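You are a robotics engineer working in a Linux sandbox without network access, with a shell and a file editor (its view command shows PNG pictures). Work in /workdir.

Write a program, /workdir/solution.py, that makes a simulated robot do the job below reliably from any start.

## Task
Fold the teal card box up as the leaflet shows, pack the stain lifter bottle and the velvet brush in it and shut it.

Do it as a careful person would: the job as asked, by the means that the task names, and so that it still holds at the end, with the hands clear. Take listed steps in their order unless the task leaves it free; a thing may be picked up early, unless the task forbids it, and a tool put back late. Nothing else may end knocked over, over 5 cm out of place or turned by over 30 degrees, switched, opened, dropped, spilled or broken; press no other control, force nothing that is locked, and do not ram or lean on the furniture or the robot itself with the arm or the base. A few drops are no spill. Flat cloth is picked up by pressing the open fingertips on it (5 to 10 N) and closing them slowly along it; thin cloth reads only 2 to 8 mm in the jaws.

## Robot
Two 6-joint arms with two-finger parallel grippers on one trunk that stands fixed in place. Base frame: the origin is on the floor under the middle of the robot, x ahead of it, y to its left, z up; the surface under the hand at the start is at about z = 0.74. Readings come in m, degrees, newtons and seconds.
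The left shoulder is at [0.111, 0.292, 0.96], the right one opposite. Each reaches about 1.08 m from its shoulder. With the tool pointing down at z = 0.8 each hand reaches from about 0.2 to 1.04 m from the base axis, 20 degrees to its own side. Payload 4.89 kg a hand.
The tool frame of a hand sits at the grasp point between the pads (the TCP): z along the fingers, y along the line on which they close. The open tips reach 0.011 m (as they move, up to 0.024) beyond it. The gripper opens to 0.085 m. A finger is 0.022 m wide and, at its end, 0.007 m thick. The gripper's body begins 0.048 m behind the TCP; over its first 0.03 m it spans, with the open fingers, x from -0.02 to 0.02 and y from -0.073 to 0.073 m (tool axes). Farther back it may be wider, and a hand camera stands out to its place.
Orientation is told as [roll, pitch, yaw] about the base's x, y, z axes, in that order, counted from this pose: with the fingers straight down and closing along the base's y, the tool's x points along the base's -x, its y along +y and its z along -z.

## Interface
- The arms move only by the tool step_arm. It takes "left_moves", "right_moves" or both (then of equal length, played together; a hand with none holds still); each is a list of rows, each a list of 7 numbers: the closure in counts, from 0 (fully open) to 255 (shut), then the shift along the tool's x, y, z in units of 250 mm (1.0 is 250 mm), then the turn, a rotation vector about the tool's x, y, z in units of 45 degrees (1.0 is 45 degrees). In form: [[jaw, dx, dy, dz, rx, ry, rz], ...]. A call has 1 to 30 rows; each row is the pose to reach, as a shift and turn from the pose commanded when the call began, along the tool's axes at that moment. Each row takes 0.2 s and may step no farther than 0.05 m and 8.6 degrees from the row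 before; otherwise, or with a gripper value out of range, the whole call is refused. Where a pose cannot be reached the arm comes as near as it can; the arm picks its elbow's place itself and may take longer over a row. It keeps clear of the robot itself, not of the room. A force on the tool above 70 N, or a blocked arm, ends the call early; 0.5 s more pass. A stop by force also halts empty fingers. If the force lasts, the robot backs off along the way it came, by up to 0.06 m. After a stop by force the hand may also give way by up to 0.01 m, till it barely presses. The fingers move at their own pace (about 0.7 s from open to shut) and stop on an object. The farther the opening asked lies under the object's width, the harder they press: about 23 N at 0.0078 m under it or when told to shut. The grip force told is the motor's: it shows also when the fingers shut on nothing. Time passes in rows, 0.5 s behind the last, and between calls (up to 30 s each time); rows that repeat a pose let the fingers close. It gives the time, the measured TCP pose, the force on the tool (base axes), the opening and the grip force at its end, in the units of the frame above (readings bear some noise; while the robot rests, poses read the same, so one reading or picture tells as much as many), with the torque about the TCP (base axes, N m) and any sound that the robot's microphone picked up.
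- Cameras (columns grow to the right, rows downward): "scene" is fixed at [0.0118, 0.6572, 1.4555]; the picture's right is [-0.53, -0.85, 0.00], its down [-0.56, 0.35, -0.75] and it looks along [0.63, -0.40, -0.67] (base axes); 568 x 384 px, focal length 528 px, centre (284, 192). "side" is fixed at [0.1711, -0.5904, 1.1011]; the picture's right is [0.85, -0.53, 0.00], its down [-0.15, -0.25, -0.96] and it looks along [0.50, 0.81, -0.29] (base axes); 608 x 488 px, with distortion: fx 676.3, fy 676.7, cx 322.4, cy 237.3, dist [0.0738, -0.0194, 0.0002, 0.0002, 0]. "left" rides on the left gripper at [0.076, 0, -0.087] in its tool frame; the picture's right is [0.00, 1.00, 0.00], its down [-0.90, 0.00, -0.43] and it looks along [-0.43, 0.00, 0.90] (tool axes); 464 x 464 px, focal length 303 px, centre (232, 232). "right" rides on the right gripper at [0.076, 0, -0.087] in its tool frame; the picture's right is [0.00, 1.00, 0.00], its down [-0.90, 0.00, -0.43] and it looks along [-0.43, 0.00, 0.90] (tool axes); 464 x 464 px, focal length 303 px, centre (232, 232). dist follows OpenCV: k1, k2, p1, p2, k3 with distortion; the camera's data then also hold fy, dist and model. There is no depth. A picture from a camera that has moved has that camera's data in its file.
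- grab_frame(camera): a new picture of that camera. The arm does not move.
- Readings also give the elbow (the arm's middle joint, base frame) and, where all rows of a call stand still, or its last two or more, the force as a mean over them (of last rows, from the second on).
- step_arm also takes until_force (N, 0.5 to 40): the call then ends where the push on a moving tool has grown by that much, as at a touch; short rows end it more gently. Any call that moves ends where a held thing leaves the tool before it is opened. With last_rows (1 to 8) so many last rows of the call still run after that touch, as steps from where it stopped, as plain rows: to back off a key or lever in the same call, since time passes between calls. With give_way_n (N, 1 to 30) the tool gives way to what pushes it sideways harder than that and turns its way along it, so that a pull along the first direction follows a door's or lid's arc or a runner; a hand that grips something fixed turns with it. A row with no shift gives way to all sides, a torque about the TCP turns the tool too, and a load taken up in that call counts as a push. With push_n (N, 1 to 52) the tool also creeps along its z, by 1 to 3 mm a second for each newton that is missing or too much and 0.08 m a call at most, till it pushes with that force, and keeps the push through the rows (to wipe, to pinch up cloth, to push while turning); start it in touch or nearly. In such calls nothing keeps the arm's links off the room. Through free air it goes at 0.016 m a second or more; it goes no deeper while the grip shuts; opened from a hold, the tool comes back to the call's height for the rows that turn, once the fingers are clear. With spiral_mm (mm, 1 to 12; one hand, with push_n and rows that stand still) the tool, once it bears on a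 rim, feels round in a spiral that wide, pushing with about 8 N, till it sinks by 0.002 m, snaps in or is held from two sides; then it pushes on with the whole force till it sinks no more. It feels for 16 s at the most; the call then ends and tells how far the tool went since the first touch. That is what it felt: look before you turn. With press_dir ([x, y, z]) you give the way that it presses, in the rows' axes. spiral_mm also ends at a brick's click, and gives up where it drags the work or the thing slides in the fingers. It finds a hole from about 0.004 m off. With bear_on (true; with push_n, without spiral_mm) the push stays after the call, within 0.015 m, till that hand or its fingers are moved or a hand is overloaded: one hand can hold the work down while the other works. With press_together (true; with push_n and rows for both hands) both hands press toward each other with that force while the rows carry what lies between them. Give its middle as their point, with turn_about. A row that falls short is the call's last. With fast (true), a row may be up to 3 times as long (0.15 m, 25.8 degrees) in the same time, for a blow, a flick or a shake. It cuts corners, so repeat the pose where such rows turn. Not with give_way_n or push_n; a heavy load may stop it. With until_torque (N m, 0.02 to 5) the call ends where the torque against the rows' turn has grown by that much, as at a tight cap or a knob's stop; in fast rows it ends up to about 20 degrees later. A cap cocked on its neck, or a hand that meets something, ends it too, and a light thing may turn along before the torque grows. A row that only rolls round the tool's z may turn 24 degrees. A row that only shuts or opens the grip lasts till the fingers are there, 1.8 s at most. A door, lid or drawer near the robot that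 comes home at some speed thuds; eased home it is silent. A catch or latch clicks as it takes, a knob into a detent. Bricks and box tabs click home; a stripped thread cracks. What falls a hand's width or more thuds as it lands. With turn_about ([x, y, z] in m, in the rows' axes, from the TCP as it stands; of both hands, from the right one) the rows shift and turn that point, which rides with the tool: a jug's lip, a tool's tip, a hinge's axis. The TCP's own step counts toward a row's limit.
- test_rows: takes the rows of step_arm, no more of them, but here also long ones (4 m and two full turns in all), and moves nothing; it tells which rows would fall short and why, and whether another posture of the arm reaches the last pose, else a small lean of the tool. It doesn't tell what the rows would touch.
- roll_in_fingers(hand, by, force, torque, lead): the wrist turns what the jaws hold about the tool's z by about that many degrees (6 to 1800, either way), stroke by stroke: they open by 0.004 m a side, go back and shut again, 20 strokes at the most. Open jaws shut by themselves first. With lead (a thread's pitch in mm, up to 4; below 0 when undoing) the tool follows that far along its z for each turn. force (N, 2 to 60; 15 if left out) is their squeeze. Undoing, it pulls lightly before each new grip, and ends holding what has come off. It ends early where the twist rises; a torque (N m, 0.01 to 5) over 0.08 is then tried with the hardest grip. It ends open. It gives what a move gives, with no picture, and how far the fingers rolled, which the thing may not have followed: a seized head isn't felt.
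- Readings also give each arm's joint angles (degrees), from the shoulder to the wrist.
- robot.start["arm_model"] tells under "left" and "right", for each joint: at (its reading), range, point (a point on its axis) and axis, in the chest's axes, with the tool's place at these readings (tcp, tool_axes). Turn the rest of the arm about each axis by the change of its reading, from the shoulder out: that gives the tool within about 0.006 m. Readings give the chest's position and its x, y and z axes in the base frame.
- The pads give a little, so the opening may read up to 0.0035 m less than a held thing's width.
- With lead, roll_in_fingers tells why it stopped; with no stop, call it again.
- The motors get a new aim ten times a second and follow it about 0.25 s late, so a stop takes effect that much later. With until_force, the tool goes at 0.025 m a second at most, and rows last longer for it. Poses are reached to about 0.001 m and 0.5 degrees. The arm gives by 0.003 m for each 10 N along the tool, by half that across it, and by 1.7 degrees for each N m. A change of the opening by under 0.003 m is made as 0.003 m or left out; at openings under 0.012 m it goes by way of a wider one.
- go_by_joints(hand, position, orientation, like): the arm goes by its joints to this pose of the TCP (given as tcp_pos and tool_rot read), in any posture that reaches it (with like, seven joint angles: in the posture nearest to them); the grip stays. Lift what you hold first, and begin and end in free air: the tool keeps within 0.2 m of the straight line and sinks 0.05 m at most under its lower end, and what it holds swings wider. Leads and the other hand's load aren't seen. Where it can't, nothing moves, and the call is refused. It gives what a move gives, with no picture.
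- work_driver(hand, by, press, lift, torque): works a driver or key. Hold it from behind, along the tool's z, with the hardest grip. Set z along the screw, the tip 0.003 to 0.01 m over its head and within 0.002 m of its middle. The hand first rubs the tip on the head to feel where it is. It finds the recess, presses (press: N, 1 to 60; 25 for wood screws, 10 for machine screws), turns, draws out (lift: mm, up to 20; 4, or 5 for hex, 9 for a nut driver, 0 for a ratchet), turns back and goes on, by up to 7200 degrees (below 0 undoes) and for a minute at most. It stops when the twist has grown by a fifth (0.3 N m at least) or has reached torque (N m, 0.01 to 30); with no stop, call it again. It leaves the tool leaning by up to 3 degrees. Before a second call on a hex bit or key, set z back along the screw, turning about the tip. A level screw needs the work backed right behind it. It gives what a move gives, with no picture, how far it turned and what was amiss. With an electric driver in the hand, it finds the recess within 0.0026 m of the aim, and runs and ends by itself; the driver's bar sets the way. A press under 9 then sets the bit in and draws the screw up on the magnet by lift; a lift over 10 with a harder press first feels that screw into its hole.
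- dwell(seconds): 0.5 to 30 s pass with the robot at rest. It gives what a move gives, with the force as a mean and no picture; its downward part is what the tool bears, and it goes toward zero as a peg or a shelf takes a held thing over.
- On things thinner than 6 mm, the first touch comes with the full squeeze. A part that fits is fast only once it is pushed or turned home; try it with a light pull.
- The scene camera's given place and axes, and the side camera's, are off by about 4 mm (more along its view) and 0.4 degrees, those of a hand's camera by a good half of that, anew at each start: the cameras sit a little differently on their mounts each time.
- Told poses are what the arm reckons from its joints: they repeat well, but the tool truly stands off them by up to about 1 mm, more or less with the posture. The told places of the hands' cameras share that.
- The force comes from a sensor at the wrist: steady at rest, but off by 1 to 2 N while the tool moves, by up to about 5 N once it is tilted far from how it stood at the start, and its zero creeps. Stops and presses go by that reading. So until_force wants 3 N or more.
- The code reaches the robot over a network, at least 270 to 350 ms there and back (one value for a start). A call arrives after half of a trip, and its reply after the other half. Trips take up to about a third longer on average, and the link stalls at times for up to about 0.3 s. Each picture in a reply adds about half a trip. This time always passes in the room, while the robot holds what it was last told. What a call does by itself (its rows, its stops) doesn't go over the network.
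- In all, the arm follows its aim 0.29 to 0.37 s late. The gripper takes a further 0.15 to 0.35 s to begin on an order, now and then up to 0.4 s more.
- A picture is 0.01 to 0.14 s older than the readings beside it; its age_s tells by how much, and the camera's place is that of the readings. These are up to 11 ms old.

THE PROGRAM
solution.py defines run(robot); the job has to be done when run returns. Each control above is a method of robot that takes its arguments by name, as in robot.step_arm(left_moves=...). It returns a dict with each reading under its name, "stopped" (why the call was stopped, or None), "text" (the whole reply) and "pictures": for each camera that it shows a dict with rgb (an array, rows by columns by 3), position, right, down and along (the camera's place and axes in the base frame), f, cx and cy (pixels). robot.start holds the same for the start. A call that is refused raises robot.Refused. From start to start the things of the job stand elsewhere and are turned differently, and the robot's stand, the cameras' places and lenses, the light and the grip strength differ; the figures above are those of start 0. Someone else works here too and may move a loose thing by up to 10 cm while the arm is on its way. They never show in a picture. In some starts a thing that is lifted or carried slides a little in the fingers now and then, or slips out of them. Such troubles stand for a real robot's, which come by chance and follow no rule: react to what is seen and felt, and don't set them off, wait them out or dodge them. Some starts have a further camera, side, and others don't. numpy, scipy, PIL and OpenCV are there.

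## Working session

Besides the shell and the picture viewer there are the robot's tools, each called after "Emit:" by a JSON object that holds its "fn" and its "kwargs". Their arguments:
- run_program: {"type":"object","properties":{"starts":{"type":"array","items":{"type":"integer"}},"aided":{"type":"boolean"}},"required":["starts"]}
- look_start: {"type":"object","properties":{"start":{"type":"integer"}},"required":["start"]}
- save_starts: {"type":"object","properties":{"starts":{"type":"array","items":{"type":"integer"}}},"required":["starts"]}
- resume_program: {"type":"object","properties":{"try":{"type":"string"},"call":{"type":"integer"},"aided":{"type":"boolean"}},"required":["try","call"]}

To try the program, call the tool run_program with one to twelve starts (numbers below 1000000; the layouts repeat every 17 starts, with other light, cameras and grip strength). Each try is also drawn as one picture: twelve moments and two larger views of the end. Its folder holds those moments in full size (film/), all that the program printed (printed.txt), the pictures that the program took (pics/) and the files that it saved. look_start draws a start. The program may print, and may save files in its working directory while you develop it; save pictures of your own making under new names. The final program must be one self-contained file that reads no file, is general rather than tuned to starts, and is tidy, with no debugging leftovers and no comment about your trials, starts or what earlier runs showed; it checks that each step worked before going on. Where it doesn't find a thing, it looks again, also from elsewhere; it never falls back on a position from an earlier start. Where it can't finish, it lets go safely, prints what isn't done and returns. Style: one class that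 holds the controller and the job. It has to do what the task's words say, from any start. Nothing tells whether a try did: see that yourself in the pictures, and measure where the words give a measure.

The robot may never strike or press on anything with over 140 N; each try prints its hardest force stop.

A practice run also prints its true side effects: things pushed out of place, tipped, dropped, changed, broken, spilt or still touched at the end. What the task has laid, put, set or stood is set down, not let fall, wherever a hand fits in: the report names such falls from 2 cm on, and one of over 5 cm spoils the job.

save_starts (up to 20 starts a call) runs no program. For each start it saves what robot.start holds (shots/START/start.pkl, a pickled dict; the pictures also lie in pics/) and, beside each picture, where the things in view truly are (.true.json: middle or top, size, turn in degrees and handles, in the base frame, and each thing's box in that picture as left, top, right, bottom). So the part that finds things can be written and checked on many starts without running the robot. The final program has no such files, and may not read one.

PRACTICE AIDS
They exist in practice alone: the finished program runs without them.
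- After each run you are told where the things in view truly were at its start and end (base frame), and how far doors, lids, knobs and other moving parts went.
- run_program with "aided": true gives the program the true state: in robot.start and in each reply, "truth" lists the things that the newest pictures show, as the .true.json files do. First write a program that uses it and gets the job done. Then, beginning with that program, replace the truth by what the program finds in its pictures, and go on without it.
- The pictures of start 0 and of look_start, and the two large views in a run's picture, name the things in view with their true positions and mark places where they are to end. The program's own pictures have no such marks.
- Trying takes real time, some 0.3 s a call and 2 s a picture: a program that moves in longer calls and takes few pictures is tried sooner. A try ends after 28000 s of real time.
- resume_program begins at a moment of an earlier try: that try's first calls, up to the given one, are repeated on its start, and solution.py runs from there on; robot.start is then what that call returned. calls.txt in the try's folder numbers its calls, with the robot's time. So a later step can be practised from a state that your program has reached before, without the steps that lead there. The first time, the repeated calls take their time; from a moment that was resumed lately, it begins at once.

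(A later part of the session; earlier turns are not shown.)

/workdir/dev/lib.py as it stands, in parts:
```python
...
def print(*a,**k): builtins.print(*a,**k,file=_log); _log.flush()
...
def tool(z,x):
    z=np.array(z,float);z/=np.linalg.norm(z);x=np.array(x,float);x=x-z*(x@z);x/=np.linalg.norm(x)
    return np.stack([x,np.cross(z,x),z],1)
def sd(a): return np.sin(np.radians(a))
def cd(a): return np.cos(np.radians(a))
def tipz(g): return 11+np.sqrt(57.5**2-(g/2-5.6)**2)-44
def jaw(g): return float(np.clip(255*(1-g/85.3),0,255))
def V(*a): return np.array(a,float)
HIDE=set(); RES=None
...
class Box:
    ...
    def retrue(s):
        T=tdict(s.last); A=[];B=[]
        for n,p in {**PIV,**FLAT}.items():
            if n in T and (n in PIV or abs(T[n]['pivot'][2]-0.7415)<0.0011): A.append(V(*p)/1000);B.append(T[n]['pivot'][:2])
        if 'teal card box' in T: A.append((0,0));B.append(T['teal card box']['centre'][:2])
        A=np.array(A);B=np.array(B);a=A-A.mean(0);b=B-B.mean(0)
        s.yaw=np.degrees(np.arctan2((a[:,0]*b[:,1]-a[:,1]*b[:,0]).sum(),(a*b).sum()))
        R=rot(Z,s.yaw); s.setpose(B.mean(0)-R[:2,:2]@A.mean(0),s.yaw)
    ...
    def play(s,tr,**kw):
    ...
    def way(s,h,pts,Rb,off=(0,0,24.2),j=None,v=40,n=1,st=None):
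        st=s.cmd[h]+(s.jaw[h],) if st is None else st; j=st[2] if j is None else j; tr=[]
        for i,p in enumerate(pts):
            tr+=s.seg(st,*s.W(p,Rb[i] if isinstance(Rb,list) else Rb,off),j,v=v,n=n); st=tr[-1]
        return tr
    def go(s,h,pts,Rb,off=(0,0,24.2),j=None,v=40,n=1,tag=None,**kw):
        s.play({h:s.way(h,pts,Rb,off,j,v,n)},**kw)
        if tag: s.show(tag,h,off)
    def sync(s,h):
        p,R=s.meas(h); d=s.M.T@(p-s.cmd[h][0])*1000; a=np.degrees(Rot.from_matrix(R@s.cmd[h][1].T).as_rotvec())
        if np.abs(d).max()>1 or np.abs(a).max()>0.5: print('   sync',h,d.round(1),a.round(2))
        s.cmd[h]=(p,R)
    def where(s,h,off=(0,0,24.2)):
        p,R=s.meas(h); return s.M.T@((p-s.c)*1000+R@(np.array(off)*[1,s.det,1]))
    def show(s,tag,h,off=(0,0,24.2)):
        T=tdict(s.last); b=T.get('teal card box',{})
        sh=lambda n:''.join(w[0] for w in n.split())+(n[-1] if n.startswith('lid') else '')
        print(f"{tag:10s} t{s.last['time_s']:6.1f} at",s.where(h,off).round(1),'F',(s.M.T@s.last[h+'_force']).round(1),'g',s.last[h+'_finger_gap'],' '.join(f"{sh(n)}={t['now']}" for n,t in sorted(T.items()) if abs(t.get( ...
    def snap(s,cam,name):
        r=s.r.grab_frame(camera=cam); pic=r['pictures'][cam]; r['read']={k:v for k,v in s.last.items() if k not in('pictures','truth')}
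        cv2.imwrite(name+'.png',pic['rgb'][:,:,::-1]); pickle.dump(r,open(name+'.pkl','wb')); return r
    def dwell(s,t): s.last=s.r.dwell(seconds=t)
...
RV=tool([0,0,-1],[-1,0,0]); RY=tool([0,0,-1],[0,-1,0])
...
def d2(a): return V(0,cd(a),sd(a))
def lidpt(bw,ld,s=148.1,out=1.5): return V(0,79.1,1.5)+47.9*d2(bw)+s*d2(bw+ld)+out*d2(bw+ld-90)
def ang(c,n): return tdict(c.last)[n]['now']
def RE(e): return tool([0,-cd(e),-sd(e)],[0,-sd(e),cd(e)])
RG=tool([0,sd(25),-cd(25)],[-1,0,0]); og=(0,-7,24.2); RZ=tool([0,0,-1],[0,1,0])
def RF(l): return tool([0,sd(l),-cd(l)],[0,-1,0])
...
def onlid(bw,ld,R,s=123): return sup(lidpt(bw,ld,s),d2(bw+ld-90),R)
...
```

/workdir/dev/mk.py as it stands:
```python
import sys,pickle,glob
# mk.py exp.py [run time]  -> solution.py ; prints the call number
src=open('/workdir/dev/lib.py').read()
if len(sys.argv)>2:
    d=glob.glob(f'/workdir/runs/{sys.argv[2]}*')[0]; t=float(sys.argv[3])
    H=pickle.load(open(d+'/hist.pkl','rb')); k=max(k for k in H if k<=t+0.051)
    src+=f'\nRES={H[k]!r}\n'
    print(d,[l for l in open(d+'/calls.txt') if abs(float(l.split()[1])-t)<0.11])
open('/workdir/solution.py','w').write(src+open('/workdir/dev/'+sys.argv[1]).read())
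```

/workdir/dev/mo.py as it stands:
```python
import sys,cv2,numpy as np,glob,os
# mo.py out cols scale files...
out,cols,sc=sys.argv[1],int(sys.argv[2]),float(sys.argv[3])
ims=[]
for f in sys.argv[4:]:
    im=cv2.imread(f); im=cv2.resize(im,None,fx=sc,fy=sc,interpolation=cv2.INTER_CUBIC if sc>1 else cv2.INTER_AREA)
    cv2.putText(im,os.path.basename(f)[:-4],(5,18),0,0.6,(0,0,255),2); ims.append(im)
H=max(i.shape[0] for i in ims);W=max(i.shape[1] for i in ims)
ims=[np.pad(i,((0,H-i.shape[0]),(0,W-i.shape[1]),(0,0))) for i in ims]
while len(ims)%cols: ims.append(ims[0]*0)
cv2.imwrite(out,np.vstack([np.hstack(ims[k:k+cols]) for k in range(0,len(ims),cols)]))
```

View /workdir/dev/a.png

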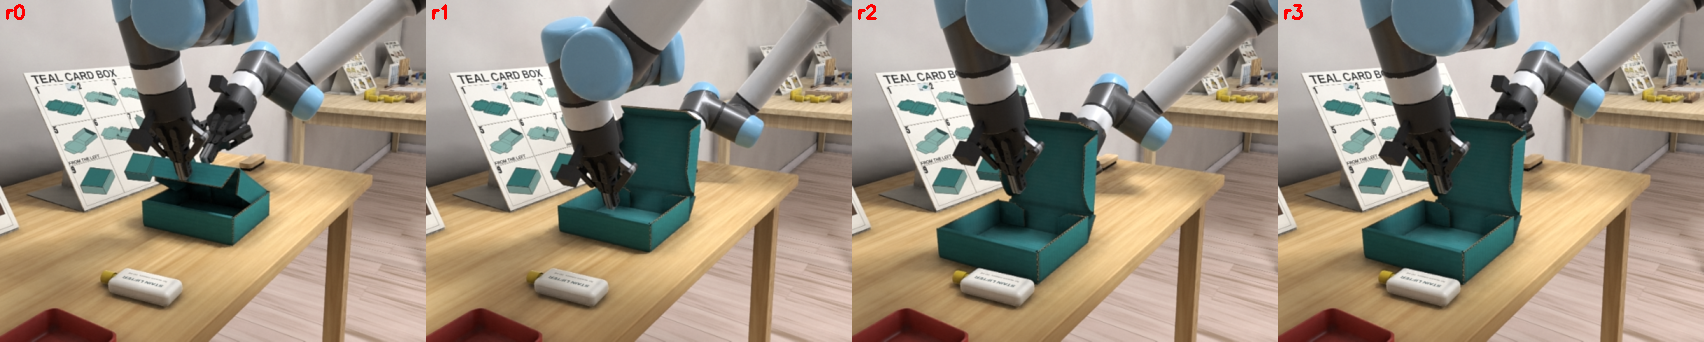

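```bash
cd /workdir; cat > dev/e23.py <<'E'
def fpt(ld,f,s=22,bw=90.5):
    a=bw+ld+f; return lidpt(bw,ld,148.1,0)+s*d2(a)+1.5*d2(a-90)
def shut(c,fl,s=85):
    F,B=c.F,c.B; R=RE(35); Q=RF(20); oc=(11,0,24.2); of=(-11,0,24.2)
    c.go(F,[[0,-80,85],[0,-80,58]],Q,j=255); c.sync(F); c.go(F,[[0,-80,44]],Q,n=3,tag='hold'); c.retrue()
    c.go(B,[[0,300,130],[0,260,50]],R,j=255); c.sync(B)
    c.go(B,[onlid(a,0,R,s+max(0,70-a)*0.8) for a in np.linspace(33,91,9)]+[onlid(91,l,R,s) for l in np.linspace(0,55,9)[1:]],R,tag='l55')
    c.go(F,[[0,-84,56],[0,-125,75]],Q,tag='F off'); c.sync(F)
    c.go(B,[onlid(90.5,l,R,s) for l in (61,67)],R,tag='l67'); c.snap('side','r0')
    c.go(F,[[0,-105,95]]+[fpt(67,f,26) for f in (50,65,80,95,105,114)],Q,of,tag='tuck')
    c.play({B:c.way(B,[onlid(90.5,l,R,s) for l in (71,74,76,78,79.5)],R),F:c.way(F,[fpt(l,112,u) for l,u in ((71,26),(74,26),(76,26),(78,23),(79.5,19))],Q,of)}); c.show('in',B); c.snap('side','r1')
    c.go(F,[[0,-95,70],[0,-130,100]],Q,tag='F off')
    for l in (84,90,97):
        c.go(B,[onlid(90.5,l,R,s)],R,n=2,tag=f'l{l}')
    c.dwell(2); c.show('held',B); c.snap('side','r2')
    for l in (88,80,50):
        c.go(B,[onlid(90.5,l,R,s)],R,n=2,tag=f'l{l}')
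    for k in range(2): c.dwell(30); c.show('rest',B)
    c.snap('side','r3')
def pack(c,h,name,x,w):
    t=[t for t in c.r.start['truth']+c.last['truth'] if t['name']==name][-1]; print(t)
    p=c.M.T@(V(*t['centre'])-c.c)*1000; a=c.M.T@V(cd(t['yaw']),sd(t['yaw']),0)
    if h=='left' and abs(a[0])>0.7: a*=-np.sign(a[0])
    else: a*=np.sign(a[1])*(1 if h=='left' else -1)
    R=tool([0,0,-1],a); g=w+24; of=(0,0,tipz(w))
    c.go(h,[np.r_[c.where(h)[:2],190],[p[0],p[1],150],[p[0],p[1],60]],R,of,j=jaw(g)); c.sync(h); c.go(h,[[p[0],p[1],4]],R,of,tag='down')
    c.go(h,[[p[0],p[1],4]],R,of,j=255,n=5,tag='grasp'); c.go(h,[[p[0],p[1],190]],R,of); c.dwell(1); c.show('up',h,of)
    R=RZ if h=='left' else RY
    c.go(h,[[x,2,190],[x,2,60]],R,of); c.sync(h); c.go(h,[[x,2,7]],R,of,tag='set')
    c.go(h,[[x,2,7]],R,of,j=jaw(w+9),n=4); c.go(h,[[x,2,170]],R,of,tag='left')
def run(robot):
    c=Box(robot); F,B=c.F,c.B; HIDE.update('fw iw wt lfe rfe'.split())
    fl=ang(c,'lid flap')
    c.go(B,[[0,300,60],[0,330,130]],RE(35))
    c.go(F,[[0,0,10],[0,-10,120]],RG,og); c.sync(F)
    pack(c,F,'stain lifter bottle',32,44); c.go(F,[[0,-250,150]],RF(20),j=255)
    pack(c,B,'velvet brush',-35,38); c.go(B,[[-35,2,210],[0,300,210]],[RY,RV]); c.snap('scene','r4')
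    c.go(B,[[0,300,200]],RZ)
    shut(c,fl)
E
python3 dev/mk.py e23.py 032 308.9
```

```text
/workdir/runs/032_start4 ['126 308.9 s step_arm\n']
```

Emit:
{"fn": "resume_program", "kwargs": {"try": "032_start4", "call": 126, "aided": true}}

```text
start 4: the program crashed; ended at 338 s after 12 calls; force stops 0; side effects: none; picture: runs/033_start4/film.png
truly, at the start (base frame, m): teal card box middle [0.632, 0.276, 0.741], turned -175.0 degrees; stain lifter bottle middle [0.557, 0.537, 0.75], turned 8.0 degrees; teal card box inside top [0.632, 0.274, 0.743], turned -175.0 degrees; velvet brush middle [0.729, -0.105, 0.751], turned 94.0 degrees; teal card box right front ear middle [0.507, 0.369, 0.741], turned to -0.0 degrees (shut 90.0, open 0.0); teal card box inner wall middle [0.617, 0.433, 0.741], turned to 0.0 degrees (shut 90.0, open 0.0); teal card box wall top middle [0.62, 0.406, 0.741], turned to -0.0 degrees (shut 90.0, open 0.0); teal card box front wall middle [0.622, 0.379, 0.741], turned to -0.0 degrees (shut 90.0, open 0.0); teal card box lid flap middle [0.66, -0.018, 0.741], turned to 0.0 degrees (shut 90.0, open 0.0); scrap tray middle [0.535, 0.715, 0.755], turned -90.0 degrees; teal card box right lid wing middle [0.546, 0.063, 0.741], turned to 0.0 degrees (shut 90.0, open 0.0); teal card box right side middle [0.517, 0.265, 0.741], turned to 0.0 degrees (shut 90.0, open 0.0); teal card box lid middle [0.651, 0.075, 0.741], turned to 0.0 degrees (shut 90.0, open 0.0); teal card box right back ear middle [0.527, 0.163, 0.741], turned to 0.0 degrees (shut 90.0, open 0.0); teal card box back wall middle [0.642, 0.173, 0.741], turned to -0.0 degrees (shut 90.0, open 0.0); teal card box left lid wing middle [0.756,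 0.082, 0.741], turned to 0.0 degrees (shut 90.0, open 0.0)
truly, at the end (base frame, m): teal card box middle [0.618, 0.273, 0.741], turned -176.0 degrees; stain lifter bottle middle [0.651, 0.274, 0.753], turned 94.0 degrees; teal card box inside top [0.618, 0.271, 0.743], turned -176.0 degrees; velvet brush middle [0.729, -0.105, 0.751], turned 94.0 degrees; teal card box lid flap middle [0.633, 0.052, 0.888], turned to 67.6 degrees (shut 90.0, open 0.0); teal card box wall top middle [0.613, 0.349, 0.79], turned to 90.4 degrees (shut 90.0, open 0.0); teal card box front wall middle [0.613, 0.352, 0.766], turned to 89.4 degrees (shut 90.0, open 0.0); teal card box inner wall middle [0.613, 0.345, 0.766], turned to 88.7 degrees (shut 90.0, open 0.0); teal card box left front ear middle [0.676, 0.353, 0.766], turned to 89.6 degrees (shut 90.0, open 0.0); teal card box right front ear middle [0.551, 0.344, 0.766], turned to 89.6 degrees (shut 90.0, open 0.0); teal card box lid middle [0.63, 0.101, 0.821], turned to 0.1 degrees (shut 90.0, open 0.0); teal card box left lid wing middle [0.715, 0.117, 0.837], turned to 93.6 degrees (shut 90.0, open 0.0); teal card box right lid wing middle [0.544, 0.105, 0.837], turned to 93.8 degrees (shut 90.0, open 0.0); teal card box left side middle [0.71, 0.279, 0.766], turned to 89.2 degrees (shut 90.0, open 0.0); teal card box right side middle [0.527, 0.266, 0.766], turned to 89.2 degrees (shut 90.0, open 0.0); teal card box left back ear middle [0.688, 0.202, 0.766], turned to 90.3 degrees (shut 90.0, open 0.0)
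truly, parts that move: teal card box right front ear turns from 90 (shut) to 0 (open) degrees: -0 at the start, -0 to 89.6 on the way, 89.6 at the end; teal card box inner wall turns from 90 (shut) to 0 (open) degrees: 0 at the start, 0 to 88.7 on the way, 88.7 at the end; teal card box wall top turns from 90 (shut) to 0 (open) degrees: -0 at the start, -0 to 90.4 on the way, 90.4 at the end; teal card box front wall turns from 90 (shut) to 0 (open) degrees: -0 at the start, -0 to 89.5 on the way, 89.4 at the end; teal card box lid flap turns from 90 (shut) to 0 (open) degrees: 0 at the start, 0 to 124.6 on the way, 67.6 at the end; teal card box right lid wing turns from 90 (shut) to 0 (open) degrees: 0 at the start, 0 to 93.8 on the way, 93.8 at the end; teal card box right side turns from 90 (shut) to 0 (open) degrees: 0 at the start, 0 to 89.2 on the way, 89.2 at the end; teal card box lid turns from 90 (shut) to 0 (open) degrees: 0 at the start, -0.2 to 14.4 on the way, 0.1 at the end
Traceback (most recent call last):
  File "solution.py", line 215, in run
    pack(c,F,'stain lifter bottle',32,44); c.go(F,[[0,-250,150]],RF(20),j=255)
                                           ~~~~^^^^^^^^^^^^^^^^^^^^^^^^^^^^^^^
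  File "solution.py", line 78, in go
    s.play({h:s.way(h,pts,Rb,off,j,v,n)},**kw)
    ~~~~~~^^^^^^^^^^^^^^^^^^^^^^^^^^^^^^^^^^^^
  File "solution.py", line 57, in play
    if 'out of reach' in s.last['text']: raise RuntimeError('reach')
                                         ^^^^^^^^^^^^^^^^^^^^^^^^^^^
RuntimeError: reach
```

```bash
cd /workdir; cat $(dev/L)/log.txt | cut -c1-220; d=$(dev/L); python3 dev/mo.py dev/a.png 5 0.6 $d/r4.png $d/r0.png $d/r1.png $d/r2.png $d/r3.png
```

```text
box [0.6186 0.273  0.74  ] -176.14955634921645
{'name': 'stain lifter bottle', 'centre': [0.557, 0.537, 0.75], 'size': [0.117, 0.044, 0.021], 'yaw': 8.0, 'tilt': 0, 'foot_top_z': [0.74, 0.761]}
   sync left [-1.3  0.3  0.6] [0.08 0.11 0.5 ]
down       t 318.2 at [ -44.3 -267.7    3.8] F [-0.6 -0.7  0.4] g 0.0675 bw=40.7 lbe=90.3 llw=93.6 ls=89.2 lfp=67.6 rbe=93.0 rlw=93.8 rs=89.2 | [0.618, 0.273, 0.741] -176.0 0
grasp      t 320.8 at [ -44.2 -267.7    3.7] F [-0.9 -0.3  0. ] g 0.0441 bw=40.7 lbe=90.3 llw=93.6 ls=89.2 lfp=67.6 rbe=93.0 rlw=93.8 rs=89.2 | [0.618, 0.273, 0.741] -176.0 0
up         t 324.5 at [ -43.6 -268.   189.7] F [-0.2 -0.6 -1.2] g 0.0441 bw=40.7 lbe=90.3 llw=93.6 ls=89.2 lfp=67.6 rbe=93.0 rlw=93.8 rs=89.2 | [0.618, 0.273, 0.741] -176.0 0
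   sync left [-1.2  0.3 -0.2] [-0.2  -0.01 -0.25]
set        t 329.7 at [32.5  1.8  7.7] F [-0.4 -0.9 -0.4] g 0.0441 bw=40.7 lbe=90.3 llw=93.6 ls=89.2 lfp=67.6 rbe=93.0 rlw=93.8 rs=89.2 | [0.618, 0.273, 0.741] -176.0 0
left       t 333.8 at [ 32.2   1.8 170.1] F [-0.8 -0.6 -0.9] g 0.0532 bw=40.7 lbe=90.3 llw=93.6 ls=89.2 lfp=67.6 rbe=93.0 rlw=93.8 rs=89.2 | [0.618, 0.273, 0.741] -176.0 0
   >> left hand out of reach, approached as far as the arm can: row 14 (row 14: joint 6 at its end (1 is at the shoulder); short by 0.01 m and 8.0 degrees)[ WARN:0@0.009] global loadsave.cpp:275 findDecoder imread_('/workdir/runs/033_start4/r4.png'): can't open/read file: check file path/integrity
Traceback (most recent call last):
  File "/workdir/dev/mo.py", line 6, in <module>
    im=cv2.imread(f); im=cv2.resize(im,None,fx=sc,fy=sc,interpolation=cv2.INTER_CUBIC if sc>1 else cv2.INTER_AREA)
                         ~~~~~~~~~~^^^^^^^^^^^^^^^^^^^^^^^^^^^^^^^^^^^^^^^^^^^^^^^^^^^^^^^^^^^^^^^^^^^^^^^^^^^^^^^
cv2.error: OpenCV(4.12.0) /io/opencv/modules/imgproc/src/resize.cpp:4208: error: (-215:Assertion failed) !ssize.empty() in function 'resize'
```

```bash
cd /workdir; python3 - <<'E'
s=open('dev/e23.py').read()
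s=s.replace("""    c.go(B,[[0,300,60],[0,330,130]],RE(35))
    c.go(F,[[0,0,10],[0,-10,120]],RG,og); c.sync(F)
    pack(c,F,'stain lifter bottle',32,44); c.go(F,[[0,-250,150]],RF(20),j=255)
""","""    c.go(F,[[0,-150,170],[0,-250,150]],[RV,RF(20)],j=255)
    c.go(B,[[0,330,200],[0,350,200]],[RZ,RV])
""")
s=s.replace("else: a*=np.sign(a[1])*(1 if h=='left' else -1)","else: a*=np.sign(a[1])").replace("R=RZ if h=='left' else RY","R=RZ").replace("c.go(B,[[-35,2,210],[0,300,210]],[RY,RV])","c.go(B,[[-35,2,210],[0,300,210]],RZ)")
open('dev/e23.py','w').write(s)
E
python3 dev/mk.py e23.py 033 333.8
```

```text
/workdir/runs/033_start4 ['137 333.8 s step_arm\n']
```

Emit:
{"fn": "resume_program", "kwargs": {"try": "033_start4", "call": 137, "aided": true}}

```text
start 4: the program crashed; ended at 342 s after 2 calls; force stops 0; side effects: none; picture: runs/034_start4/film.png
truly, at the start (base frame, m): teal card box middle [0.632, 0.276, 0.741], turned -175.0 degrees; stain lifter bottle middle [0.557, 0.537, 0.75], turned 8.0 degrees; teal card box inside top [0.632, 0.274, 0.743], turned -175.0 degrees; velvet brush middle [0.729, -0.105, 0.751], turned 94.0 degrees; teal card box right front ear middle [0.507, 0.369, 0.741], turned to -0.0 degrees (shut 90.0, open 0.0); teal card box inner wall middle [0.617, 0.433, 0.741], turned to 0.0 degrees (shut 90.0, open 0.0); teal card box wall top middle [0.62, 0.406, 0.741], turned to -0.0 degrees (shut 90.0, open 0.0); teal card box front wall middle [0.622, 0.379, 0.741], turned to -0.0 degrees (shut 90.0, open 0.0); teal card box lid flap middle [0.66, -0.018, 0.741], turned to 0.0 degrees (shut 90.0, open 0.0); scrap tray middle [0.535, 0.715, 0.755], turned -90.0 degrees; teal card box right lid wing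 middle [0.546, 0.063, 0.741], turned to 0.0 degrees (shut 90.0, open 0.0); teal card box right side middle [0.517, 0.265, 0.741], turned to 0.0 degrees (shut 90.0, open 0.0); teal card box lid middle [0.651, 0.075, 0.741], turned to 0.0 degrees (shut 90.0, open 0.0); teal card box right back ear middle [0.527, 0.163, 0.741], turned to 0.0 degrees (shut 90.0, open 0.0); teal card box back wall middle [0.642, 0.173, 0.741], turned to -0.0 degrees (shut 90.0, open 0.0); teal card box left lid wing middle [0.756, 0.082, 0.741], turned to 0.0 degrees (shut 90.0, open 0.0)
truly, at the end (base frame, m): teal card box middle [0.618, 0.273, 0.741], turned -176.0 degrees; stain lifter bottle middle [0.651, 0.274, 0.753], turned 94.0 degrees; teal card box inside top [0.618, 0.271, 0.743], turned -176.0 degrees; velvet brush middle [0.729, -0.105, 0.751], turned 94.0 degrees; teal card box lid flap middle [0.633, 0.052, 0.888], turned to 67.6 degrees (shut 90.0, open 0.0); teal card box lid middle [0.63, 0.101, 0.821], turned to 0.1 degrees (shut 90.0, open 0.0); teal card box left lid wing middle [0.715, 0.117, 0.837], turned to 93.6 degrees (shut 90.0, open 0.0); teal card box right lid wing middle [0.544, 0.105, 0.837], turned to 93.8 degrees (shut 90.0, open 0.0); teal card box wall top middle [0.613, 0.349, 0.79], turned to 90.4 degrees (shut 90.0, open 0.0); teal card box front wall middle [0.613, 0.352, 0.766], turned to 89.4 degrees (shut 90.0, open 0.0); teal card box inner wall middle [0.613, 0.345, 0.766], turned to 88.7 degrees (shut 90.0, open 0.0); teal card box right front ear middle [0.551, 0.344, 0.766], turned to 89.6 degrees (shut 90.0, open 0.0); teal card box left front ear middle [0.676, 0.353, 0.766], turned to 89.6 degrees (shut 90.0, open 0.0); scrap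 tray middle [0.535, 0.715, 0.755], turned -90.0 degrees; teal card box back wall middle [0.625, 0.175, 0.757], turned to 40.7 degrees (shut 90.0, open 0.0); teal card box right side middle [0.527, 0.266, 0.766], turned to 89.2 degrees (shut 90.0, open 0.0)
truly, parts that move: teal card box right front ear turns from 90 (shut) to 0 (open) degrees: -0 at the start, -0 to 89.6 on the way, 89.6 at the end; teal card box inner wall turns from 90 (shut) to 0 (open) degrees: 0 at the start, 0 to 88.7 on the way, 88.7 at the end; teal card box wall top turns from 90 (shut) to 0 (open) degrees: -0 at the start, -0 to 90.4 on the way, 90.4 at the end; teal card box front wall turns from 90 (shut) to 0 (open) degrees: -0 at the start, -0 to 89.4 on the way, 89.4 at the end; teal card box lid flap turns from 90 (shut) to 0 (open) degrees: 0 at the start, 0 to 67.6 on the way, 67.6 at the end; teal card box right lid wing turns from 90 (shut) to 0 (open) degrees: 0 at the start, 0 to 93.8 on the way, 93.8 at the end; teal card box right side turns from 90 (shut) to 0 (open) degrees: 0 at the start, 0 to 89.2 on the way, 89.2 at the end; teal card box lid turns from 90 (shut) to 0 (open) degrees: 0 at the start, 0 to 0.2 on the way, 0.1 at the end
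Traceback (most recent call last):
  File "solution.py", line 214, in run
    c.go(B,[[0,330,200],[0,350,200]],[RZ,RV])
    ~~~~^^^^^^^^^^^^^^^^^^^^^^^^^^^^^^^^^^^^^
  File "solution.py", line 78, in go
    s.play({h:s.way(h,pts,Rb,off,j,v,n)},**kw)
    ~~~~~~^^^^^^^^^^^^^^^^^^^^^^^^^^^^^^^^^^^^
  File "solution.py", line 57, in play
    if 'out of reach' in s.last['text']: raise RuntimeError('reach')
                                         ^^^^^^^^^^^^^^^^^^^^^^^^^^^
RuntimeError: reach
```

```bash
cd /workdir; cat $(dev/L)/log.txt | cut -c1-220; d=$(dev/L); python3 dev/mo.py dev/a.png 5 0.6 $d/r4.png $d/r0.png $d/r1.png $d/r2.png $d/r3.png
```

```text
box [0.6184 0.273  0.74  ] -176.14955634921645
   >> right hand out of reach, approached as far as the arm can: row 9 (row 9: joint 6 at its end (1 is at the shoulder); short by 0.003 m and 6.0 degrees)[ WARN:0@0.007] global loadsave.cpp:275 findDecoder imread_('/workdir/runs/034_start4/r4.png'): can't open/read file: check file path/integrity
Traceback (most recent call last):
  File "/workdir/dev/mo.py", line 6, in <module>
    im=cv2.imread(f); im=cv2.resize(im,None,fx=sc,fy=sc,interpolation=cv2.INTER_CUBIC if sc>1 else cv2.INTER_AREA)
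                         ~~~~~~~~~~^^^^^^^^^^^^^^^^^^^^^^^^^^^^^^^^^^^^^^^^^^^^^^^^^^^^^^^^^^^^^^^^^^^^^^^^^^^^^^^
cv2.error: OpenCV(4.12.0) /io/opencv/modules/imgproc/src/resize.cpp:4208: error: (-215:Assertion failed) !ssize.empty() in function 'resize'
```

```bash
cd /workdir; python3 - <<'E'
s=open('dev/e23.py').read()
s=s.replace("[RZ,RV])\n","RY)\n").replace("else: a*=np.sign(a[1])","else: a*=-np.sign(a[1])").replace("    R=RZ\n","    R=RY\n").replace("[0,300,210]],RZ)","[0,300,210]],RY)").replace("    c.go(B,[[0,300,200]],RZ)\n","")
open('dev/e23.py','w').write(s)
E
python3 dev/mk.py e23.py 033 333.8; tail -22 dev/e23.py
```

```text
/workdir/runs/033_start4 ['137 333.8 s step_arm\n']
    for l in (88,80,50):
        c.go(B,[onlid(90.5,l,R,s)],R,n=2,tag=f'l{l}')
    for k in range(2): c.dwell(30); c.show('rest',B)
    c.snap('side','r3')
def pack(c,h,name,x,w):
    t=[t for t in c.r.start['truth']+c.last['truth'] if t['name']==name][-1]; print(t)
    p=c.M.T@(V(*t['centre'])-c.c)*1000; a=c.M.T@V(cd(t['yaw']),sd(t['yaw']),0)
    if h=='left' and abs(a[0])>0.7: a*=-np.sign(a[0])
    else: a*=-np.sign(a[1])
    R=tool([0,0,-1],a); g=w+24; of=(0,0,tipz(w))
    c.go(h,[np.r_[c.where(h)[:2],190],[p[0],p[1],150],[p[0],p[1],60]],R,of,j=jaw(g)); c.sync(h); c.go(h,[[p[0],p[1],4]],R,of,tag='down')
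    c.go(h,[[p[0],p[1],4]],R,of,j=255,n=5,tag='grasp'); c.go(h,[[p[0],p[1],190]],R,of); c.dwell(1); c.show('up',h,of)
    R=RY
    c.go(h,[[x,2,190],[x,2,60]],R,of); c.sync(h); c.go(h,[[x,2,7]],R,of,tag='set')
    c.go(h,[[x,2,7]],R,of,j=jaw(w+9),n=4); c.go(h,[[x,2,170]],R,of,tag='left')
def run(robot):
    c=Box(robot); F,B=c.F,c.B; HIDE.update('fw iw wt lfe rfe'.split())
    fl=ang(c,'lid flap')
    c.go(F,[[0,-150,170],[0,-250,150]],[RV,RF(20)],j=255)
    c.go(B,[[0,330,200],[0,350,200]],RY)
    pack(c,B,'velvet brush',-35,38); c.go(B,[[-35,2,210],[0,300,210]],RY); c.snap('scene','r4')
    shut(c,fl)
```

Emit:
{"fn": "resume_program", "kwargs": {"try": "033_start4", "call": 137, "aided": true}}

```text
start 4: the program ran to its end; ended at 459 s after 35 calls; force stops 0; side effects: none; picture: runs/035_start4/film.png
truly, at the start (base frame, m): teal card box middle [0.632, 0.276, 0.741], turned -175.0 degrees; stain lifter bottle middle [0.557, 0.537, 0.75], turned 8.0 degrees; teal card box inside top [0.632, 0.274, 0.743], turned -175.0 degrees; velvet brush middle [0.729, -0.105, 0.751], turned 94.0 degrees; teal card box right front ear middle [0.507, 0.369, 0.741], turned to -0.0 degrees (shut 90.0, open 0.0); teal card box inner wall middle [0.617, 0.433, 0.741], turned to 0.0 degrees (shut 90.0, open 0.0); teal card box wall top middle [0.62, 0.406, 0.741], turned to -0.0 degrees (shut 90.0, open 0.0); teal card box front wall middle [0.622, 0.379, 0.741], turned to -0.0 degrees (shut 90.0, open 0.0); teal card box lid flap middle [0.66, -0.018, 0.741], turned to 0.0 degrees (shut 90.0, open 0.0); scrap tray middle [0.535, 0.715, 0.755], turned -90.0 degrees; teal card box right lid wing middle [0.546, 0.063, 0.741], turned to 0.0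 degrees (shut 90.0, open 0.0); teal card box right side middle [0.517, 0.265, 0.741], turned to 0.0 degrees (shut 90.0, open 0.0); teal card box lid middle [0.651, 0.075, 0.741], turned to 0.0 degrees (shut 90.0, open 0.0); teal card box right back ear middle [0.527, 0.163, 0.741], turned to 0.0 degrees (shut 90.0, open 0.0); teal card box back wall middle [0.642, 0.173, 0.741], turned to -0.0 degrees (shut 90.0, open 0.0); teal card box left lid wing middle [0.756, 0.082, 0.741], turned to 0.0 degrees (shut 90.0, open 0.0)
truly, at the end (base frame, m): teal card box middle [0.618, 0.273, 0.741], turned -176.0 degrees; stain lifter bottle middle [0.651, 0.273, 0.753], turned 94.0 degrees; teal card box inside top [0.618, 0.271, 0.743], turned -176.0 degrees; teal card box lid middle [0.619, 0.266, 0.786], turned to 94.7 degrees (shut 90.0, open 0.0); teal card box wall top middle [0.613, 0.349, 0.79], turned to 90.4 degrees (shut 90.0, open 0.0); teal card box back wall middle [0.624, 0.193, 0.766], turned to 87.7 degrees (shut 90.0, open 0.0); teal card box front wall middle [0.613, 0.352, 0.766], turned to 89.4 degrees (shut 90.0, open 0.0); teal card box inner wall middle [0.614, 0.345, 0.766], turned to 88.8 degrees (shut 90.0, open 0.0); teal card box lid flap middle [0.614, 0.34, 0.764], turned to 85.1 degrees (shut 90.0, open 0.0); teal card box left back ear middle [0.688, 0.201, 0.766], turned to 89.4 degrees (shut 90.0, open 0.0); teal card box right back ear middle [0.559, 0.193, 0.766], turned to 89.4 degrees (shut 90.0, open 0.0); teal card box left lid wing middle [0.704, 0.274, 0.768], turned to 93.6 degrees (shut 90.0, open 0.0); teal card box right lid wing middle [0.533, 0.263, 0.768], turned to 93.7 degrees (shut 90.0, open 0.0); teal card box left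 side middle [0.71, 0.279, 0.766], turned to 89.6 degrees (shut 90.0, open 0.0); teal card box right side middle [0.527, 0.267, 0.766], turned to 89.6 degrees (shut 90.0, open 0.0); box leaflet middle [0.933, 0.154, 0.873], turned -93.0 degrees
truly, parts that move: teal card box right front ear turns from 90 (shut) to 0 (open) degrees: -0 at the start, -0 to 89.6 on the way, 89.6 at the end; teal card box inner wall turns from 90 (shut) to 0 (open) degrees: 0 at the start, 0 to 88.8 on the way, 88.8 at the end; teal card box wall top turns from 90 (shut) to 0 (open) degrees: -0 at the start, -0 to 90.4 on the way, 90.4 at the end; teal card box front wall turns from 90 (shut) to 0 (open) degrees: -0 at the start, -0 to 89.4 on the way, 89.4 at the end; teal card box lid flap turns from 90 (shut) to 0 (open) degrees: 0 at the start, 0 to 106.9 on the way, 85.1 at the end; teal card box right lid wing turns from 90 (shut) to 0 (open) degrees: 0 at the start, 0 to 93.8 on the way, 93.7 at the end; teal card box right side turns from 90 (shut) to 0 (open) degrees: 0 at the start, 0 to 89.6 on the way, 89.6 at the end; teal card box lid turns from 90 (shut) to 0 (open) degrees: 0 at the start, 0 to 94.7 on the way, 94.7 at the end
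```

```bash
cd /workdir; cat $(dev/L)/log.txt | cut -c1-220; d=$(dev/L); python3 dev/mo.py dev/a.png 5 0.6 $d/r4.png $d/r0.png $d/r1.png $d/r2.png $d/r3.png
```

```text
box [0.6184 0.273  0.74  ] -176.14955634921645
{'name': 'velvet brush', 'centre': [0.729, -0.105, 0.751], 'size': [0.11, 0.038, 0.022], 'yaw': 94.0, 'tilt': 0, 'foot_top_z': [0.74, 0.762]}
down       t 346.6 at [ 85.5 384.7   5.2] F [-0.1  0.5  0.5] g 0.0623 bw=40.7 lbe=90.3 llw=93.6 lfp=67.6 rlw=93.8 rs=89.2 | [0.618, 0.273, 0.741] -176.0 0
grasp      t 348.9 at [ 85.7 384.9   4.8] F [0.4 0.2 0.7] g 0.0381 bw=40.7 lbe=90.3 llw=93.6 lfp=67.6 rlw=93.8 rs=89.2 | [0.618, 0.273, 0.741] -176.0 0
up         t 352.6 at [ 84.7 383.9 190.8] F [-1.2  1.1 -0.8] g 0.0381 llw=93.6 ls=89.2 lfp=67.6 rlw=93.8 rs=89.2 | [0.618, 0.273, 0.741] -176.0 0
set        t 357.8 at [-35.5   1.6   7.5] F [-1.3  0.5  3.3] g 0.0381 bw=40.7 lbe=90.3 llw=93.6 ls=89.2 rbe=93.0 rlw=93.8 rs=89.2 | [0.618, 0.273, 0.741] -176.0 0
left       t 361.9 at [-35.1   1.6 169.6] F [0.1 0.5 0.4] g 0.0469 bw=40.7 lbe=90.3 llw=93.6 ls=89.2 rbe=93.0 rlw=93.8 rs=89.2 | [0.618, 0.273, 0.741] -176.0 0
hold       t 368.9 at [  0.4 -80.1  50. ] F [-4.4 -0.6 14.6] g 0.0 bw=40.7 lbe=90.3 ls=89.2 lfp=67.6 rbe=93.0 rlw=93.8 rs=89.2 | [0.618, 0.273, 0.741] -176.0 0
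l55        t 376.3 at [  1.3  11.4 102.4] F [-1.8  2.3 -0.4] g 0.0 bw=90.6 lbe=91.2 llw=93.6 ls=89.2 ld=55.0 lfp=67.6 rbe=92.9 rlw=93.8 | [0.618, 0.273, 0.741] -176.0 0
F off      t 377.8 at [   0.3 -125.3   75.2] F [-0.7 -0.1 -0.5] g 0.0 bw=90.6 lbe=91.2 llw=93.6 ls=89.2 ld=54.7 lfp=67.6 rbe=92.9 rlw=93.8 | [0.618, 0.274, 0.741] -176.0 0
l67        t 379.1 at [ 1.2  3.4 89.8] F [-0.9  1.4  0.3] g 0.0 bw=90.6 lbe=91.2 llw=93.6 ls=89.2 ld=65.5 lfp=67.6 rbe=92.9 rlw=93.8 | [0.618, 0.276, 0.741] -176.0 0
tuck       t 381.9 at [ -0.3 -59.2  79.6] F [-1.3 -3.   0. ] g 0.0 bw=85.9 lbe=90.4 llw=93.6 ls=89.2 ld=71.7 lfp=106.9 rbe=92.9 rlw=93.8 | [0.618, 0.274, 0.741] -176.0 0
in         t 383.8 at [ 1.4 -3.  75.2] F [-3.3  2.7  1.8] g 0.0 bw=87.0 lbe=89.5 llw=93.6 ls=89.2 ld=82.0 lfp=102.9 rbe=89.6 rlw=93.8 | [0.618, 0.273, 0.741] -176.0 0
F off      t 385.8 at [  -0.  -129.7  100.4] F [-1.   0.  -0.4] g 0.0 bw=86.8 lbe=89.5 llw=93.6 ls=89.2 ld=83.2 lfp=92.0 rbe=89.6 rlw=93.8 rs=89.2 | [0.618, 0.273, 0.741] -176.0 0
l84        t 387.1 at [ 1.7 -4.6 67.6] F [-1.4  0.8  0.3] g 0.0 bw=87.1 lbe=89.4 llw=93.6 ls=89.2 ld=87.4 lfp=90.6 rbe=89.4 rlw=93.7 rs=89.2 | [0.618, 0.273, 0.741] -176.0 0
l90        t 388.5 at [ 1.7 -6.1 60.6] F [-0.9  1.8 -0.1] g 0.0 bw=87.9 lbe=89.4 llw=93.6 ls=89.2 ld=91.8 lfp=87.9 rbe=89.4 rlw=93.7 rs=89.2 | [0.618, 0.273, 0.741] -176.0 0
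l97        t 389.8 at [ 1.3 -6.6 56.2] F [-2.6  0.9 11.7] g 0.0 bw=88.6 lbe=90.6 llw=93.6 ls=89.6 ld=93.9 lfp=85.9 rbe=90.6 rlw=93.7 rs=89.6 | [0.618, 0.273, 0.741] -176.0 0
held       t 392.6 at [ 1.3 -6.5 56.2] F [-2.4  0.7 11.8] g 0.0 bw=88.6 lbe=90.5 llw=93.6 ls=89.6 ld=94.0 lfp=85.9 rbe=90.5 rlw=93.7 rs=89.6 | [0.618, 0.273, 0.741] -176.0 0
l88        t 394.4 at [ 1.8 -5.9 62.1] F [-2.   0.7 -2. ] g 0.0 bw=87.7 lbe=89.4 llw=93.6 ls=89.6 ld=94.7 lfp=85.1 rbe=89.4 rlw=93.7 rs=89.6 | [0.618, 0.273, 0.741] -176.0 0
l80        t 395.7 at [ 1.4 -3.3 72.5] F [-1.6  0.5 -1.1] g 0.0 bw=87.7 lbe=89.4 llw=93.6 ls=89.6 ld=94.7 lfp=85.1 rbe=89.4 rlw=93.7 rs=89.6 | [0.618, 0.273, 0.741] -176.0 0
l50        t 397.0 at [  1.7  16.8 106.8] F [-1.9  1.2 -1.7] g 0.0 bw=87.7 lbe=89.4 llw=93.6 ls=89.6 ld=94.7 lfp=85.1 rbe=89.4 rlw=93.7 | [0.618, 0.273, 0.741] -176.0 0
rest       t 427.8 at [  1.5  16.8 107. ] F [-2.1  1.  -1.6] g 0.0 bw=87.7 lbe=89.4 llw=93.6 ls=89.6 ld=94.7 lfp=85.1 rbe=89.4 rlw=93.7 | [0.618, 0.273, 0.741] -176.0 0
rest       t 458.6 at [  1.5  16.8 107. ] F [-2.4  1.2 -1.8] g 0.0 bw=87.7 lbe=89.4 llw=93.6 ls=89.6 ld=94.7 lfp=85.1 rbe=89.4 rlw=93.7 | [0.618, 0.273, 0.741] -176.0 0
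```

View /workdir/dev/a.png

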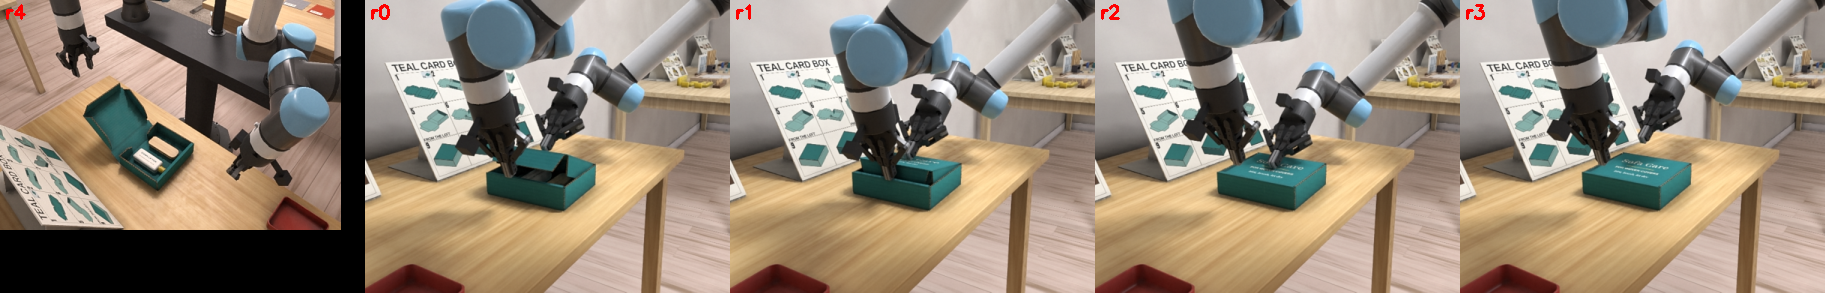

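```bash
cd /workdir; cat dev/plan_view.py; python3 - <<'E'
import pickle,json
s=pickle.load(open('shots/4/start.pkl','rb'))
print([k for k in s])
print(json.dumps(s['arm_model']['left'],default=lambda a:a.tolist())[:1500])
print({k:(v if k!='rgb' else v.shape) for k,v in s['pictures']['side'].items()})
E
```

```text
import pickle,numpy as np,cv2
ims=[]
for i in range(17):
    s=pickle.load(open(f'shots/{i}/start.pkl','rb'))
    pic=s['pictures']['scene']
    k=400
    ys,xs=np.meshgrid(np.arange(1.0,-0.35,-1/k),np.arange(1.1,0.35,-1/k))
    P=np.stack([xs,ys,0*xs+0.74],-1)-pic['position']
    d=P@pic['along'];u=pic['cx']+pic['f']*(P@pic['right'])/d;v=pic['cy']+pic['f']*(P@pic['down'])/d
    im=cv2.remap(pic['rgb'][:,:,::-1],(u-.5).astype('f4'),(v-.5).astype('f4'),cv2.INTER_LINEAR)
    for y in np.arange(-0.3,1.0,0.1):
        for x in np.arange(0.4,1.1,0.1): cv2.circle(im,(int((1-y)*k),int((1.1-x)*k)),2 if abs(y)<0.01 or abs(x-0.5)<0.01 else 1,(0,0,255),-1)
    cv2.putText(im,str(i),(5,25),0,1,(0,0,255),2)
    ims.append(im[:300,:540])
ims.append(ims[0]*0)
cv2.imwrite('dev/a.png',np.vstack([np.hstack(ims[k:k+3]) for k in range(0,18,3)]))
['stopped', 'text', 'time_s', 'left_tcp_pos', 'left_tool_rot', 'left_force', 'left_torque', 'left_finger_gap', 'left_gripper_force', 'left_joint angles', 'left_elbow', 'right_tcp_pos', 'right_tool_rot', 'right_force', 'right_torque', 'right_finger_gap', 'right_gripper_force', 'right_joint angles', 'right_elbow', 'chest position', 'chest axes', 'pictures', 'arm_model']
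{"at": [-31.57, -15.71, 0.0, 123.92, 108.11, 89.71, -31.24], "range": [[-170.0, 170.0], [-95.0, 112.0], [0.0, 0.0], [2.0, 164.0], [-66.0, 273.0], [-170.0, 170.0], [-175.0, 175.0]], "point": [[0.06, 0.42, 0.0], [0.1322, 0.3024, 0.0], [0.1322, 0.3024, 0.0], [-0.0344, 0.3538, 0.4091], [0.2829, 0.5487, 0.2866], [0.3494, 0.4405, 0.2866], [0.4347, 0.4924, 0.1865]], "axis": [[0.0, 0.0, -1.0], [-0.5235, 0.852, 0.0], [0.0, 0.0, 0.0], [-0.5235, 0.852, 0.0], [0.5235, -0.852, 0.0], [0.852, 0.5235, -0.0017], [-0.0012, 0.0051, 1.0]], "slides": [false, false, false, false, false, false, false], "tcp": [0.4349, 0.4916, 0.0444], "tool_axes": [[-1.0, -0.0056, -0.0011], [-0.0056, 1.0, -0.0051], [0.0012, -0.0051, -1.0]]}
{'position': array([0.1424, 0.9742, 1.0824]), 'right': array([-0.8498, -0.5272,  0.    ]), 'down': array([-0.1417,  0.2284, -0.9632]), 'along': array([ 0.5078, -0.8185, -0.2688]), 'f': 676.3, 'cx': 322.4, 'cy': 237.3, 'fy': 676.7, 'dist': array([ 0.0738, -0.0194,  0.0002,  0.0002,  0.    ]), 'model': 'radial', 'age_s': 0.05, 'rgb': (488, 608, 3)}
```

```bash
cd /workdir; python3 dev/plan_view.py; python3 - <<'E'
import json,glob,numpy as np,pickle
for i in range(17):
    T={}
    for f in glob.glob(f'shots/{i}/pics/*.true.json'):
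        for t in json.load(open(f))['things']: T[t['name']]=t
    s=pickle.load(open(f'shots/{i}/start.pkl','rb'))
    g=lambda n:(T[n]['centre'][:2],T[n].get('yaw')) if n in T else None
    print(i,'box',g('teal card box'),'bot',g('stain lifter bottle'),'br',g('velvet brush'),'lf',g('box leaflet'),'tray',g('scrap tray'),'side' in s['pictures'],s['chest position'])
print(T['box leaflet'] if 'box leaflet' in T else T.keys())
E
```

```text
0 box ([0.65, 0.086], 17.0) bot ([0.695, 0.559], 1.0) br ([0.54, -0.133], -81.0) lf None tray ([0.535, 0.715], -90.0) True [0.0001, -0.0, 0.96]
1 box ([0.718, 0.077], 15.0) bot ([0.716, 0.642], -169.0) br ([0.512, 0.099], -62.0) lf None tray ([0.535, 0.715], -90.0) True [-0.0001, -0.0001, 0.96]
2 box ([0.725, 0.383], 151.0) bot ([0.653, 0.707], -44.0) br ([0.716, 0.023], 168.0) lf None tray None True [0.0002, -0.0, 0.9601]
3 box ([0.679, 0.272], -158.0) bot ([0.78, 0.526], -53.0) br ([0.554, -0.04], -93.0) lf None tray ([0.535, 0.765], -90.0) True [-0.0, 0.0001, 0.96]
4 box ([0.632, 0.276], -175.0) bot ([0.557, 0.537], 8.0) br ([0.729, -0.105], 94.0) lf None tray ([0.535, 0.715], -90.0) True [0.0001, 0.0, 0.9601]
5 box ([0.593, 0.325], 170.0) bot ([0.621, 0.587], 18.0) br ([0.583, -0.055], -119.0) lf None tray None True [-0.0001, 0.0, 0.9599]
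6 box ([0.657, 0.354], -166.0) bot ([0.705, 0.69], -150.0) br ([0.555, 0.006], 106.0) lf None tray ([0.585, 0.865], -90.0) True [0.0001, -0.0002, 0.9599]
7 box ([0.617, 0.4], -170.0) bot ([0.718, 0.719], -94.0) br ([0.732, -0.019], -27.0) lf None tray None True [-0.0001, 0.0002, 0.9601]
8 box ([0.681, 0.307], 166.0) bot ([0.742, 0.64], -33.0) br ([0.7, -0.052], 4.0) lf None tray ([0.585, 0.815], -90.0) True [0.0, -0.0, 0.9601]
9 box ([0.634, 0.361], 172.0) bot ([0.601, 0.624], -142.0) br ([0.552, -0.036], 10.0) lf None tray ([0.535, 0.765], -90.0) True [-0.0001, -0.0, 0.9601]
10 box ([0.723, 0.389], -177.0) bot ([0.728, 0.717], -115.0) br ([0.569, -0.005], 149.0) lf None tray ([0.585, 0.815], -90.0) True [0.0, 0.0, 0.9602]
11 box ([0.722, 0.258], 10.0) bot ([0.608, 0.609], -7.0) br ([0.738, -0.035], 38.0) lf None tray ([0.535, 0.765], -90.0) True [0.0001, -0.0, 0.9599]
12 box ([0.626, 0.386], -174.0) bot ([0.75, 0.716], 28.0) br ([0.732, -0.018], -162.0) lf None tray ([0.585, 0.815], -90.0) True [-0.0001, -0.0, 0.9598]
13 box ([0.598, 0.384], 144.0) bot ([0.796, 0.701], 66.0) br ([0.593, 0.033], 146.0) lf None tray ([0.535, 0.815], -90.0) True [-0.0, 0.0001, 0.96]
14 box ([0.639, 0.345], 167.0) bot ([0.569, 0.613], 117.0) br ([0.81, -0.065], -104.0) lf None tray None True [0.0, -0.0, 0.96]
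15 box ([0.616, 0.449], -175.0) bot ([0.561, 0.667], 178.0) br ([0.709, 0.02], 65.0) lf None tray ([0.535, 0.815], -90.0) True [-0.0001, 0.0002, 0.9599]
16 box ([0.671, 0.406], 155.0) bot ([0.573, 0.697], -74.0) br ([0.774, 0.057], -162.0) lf None tray None True [-0.0001, 0.0, 0.9599]
dict_keys(['teal card box', 'stain lifter bottle', 'teal card box inside', 'velvet brush', 'teal card box right side', 'teal card box right front ear', 'teal card box right back ear', 'teal card box right lid wing', 'teal card box front wall'])
```

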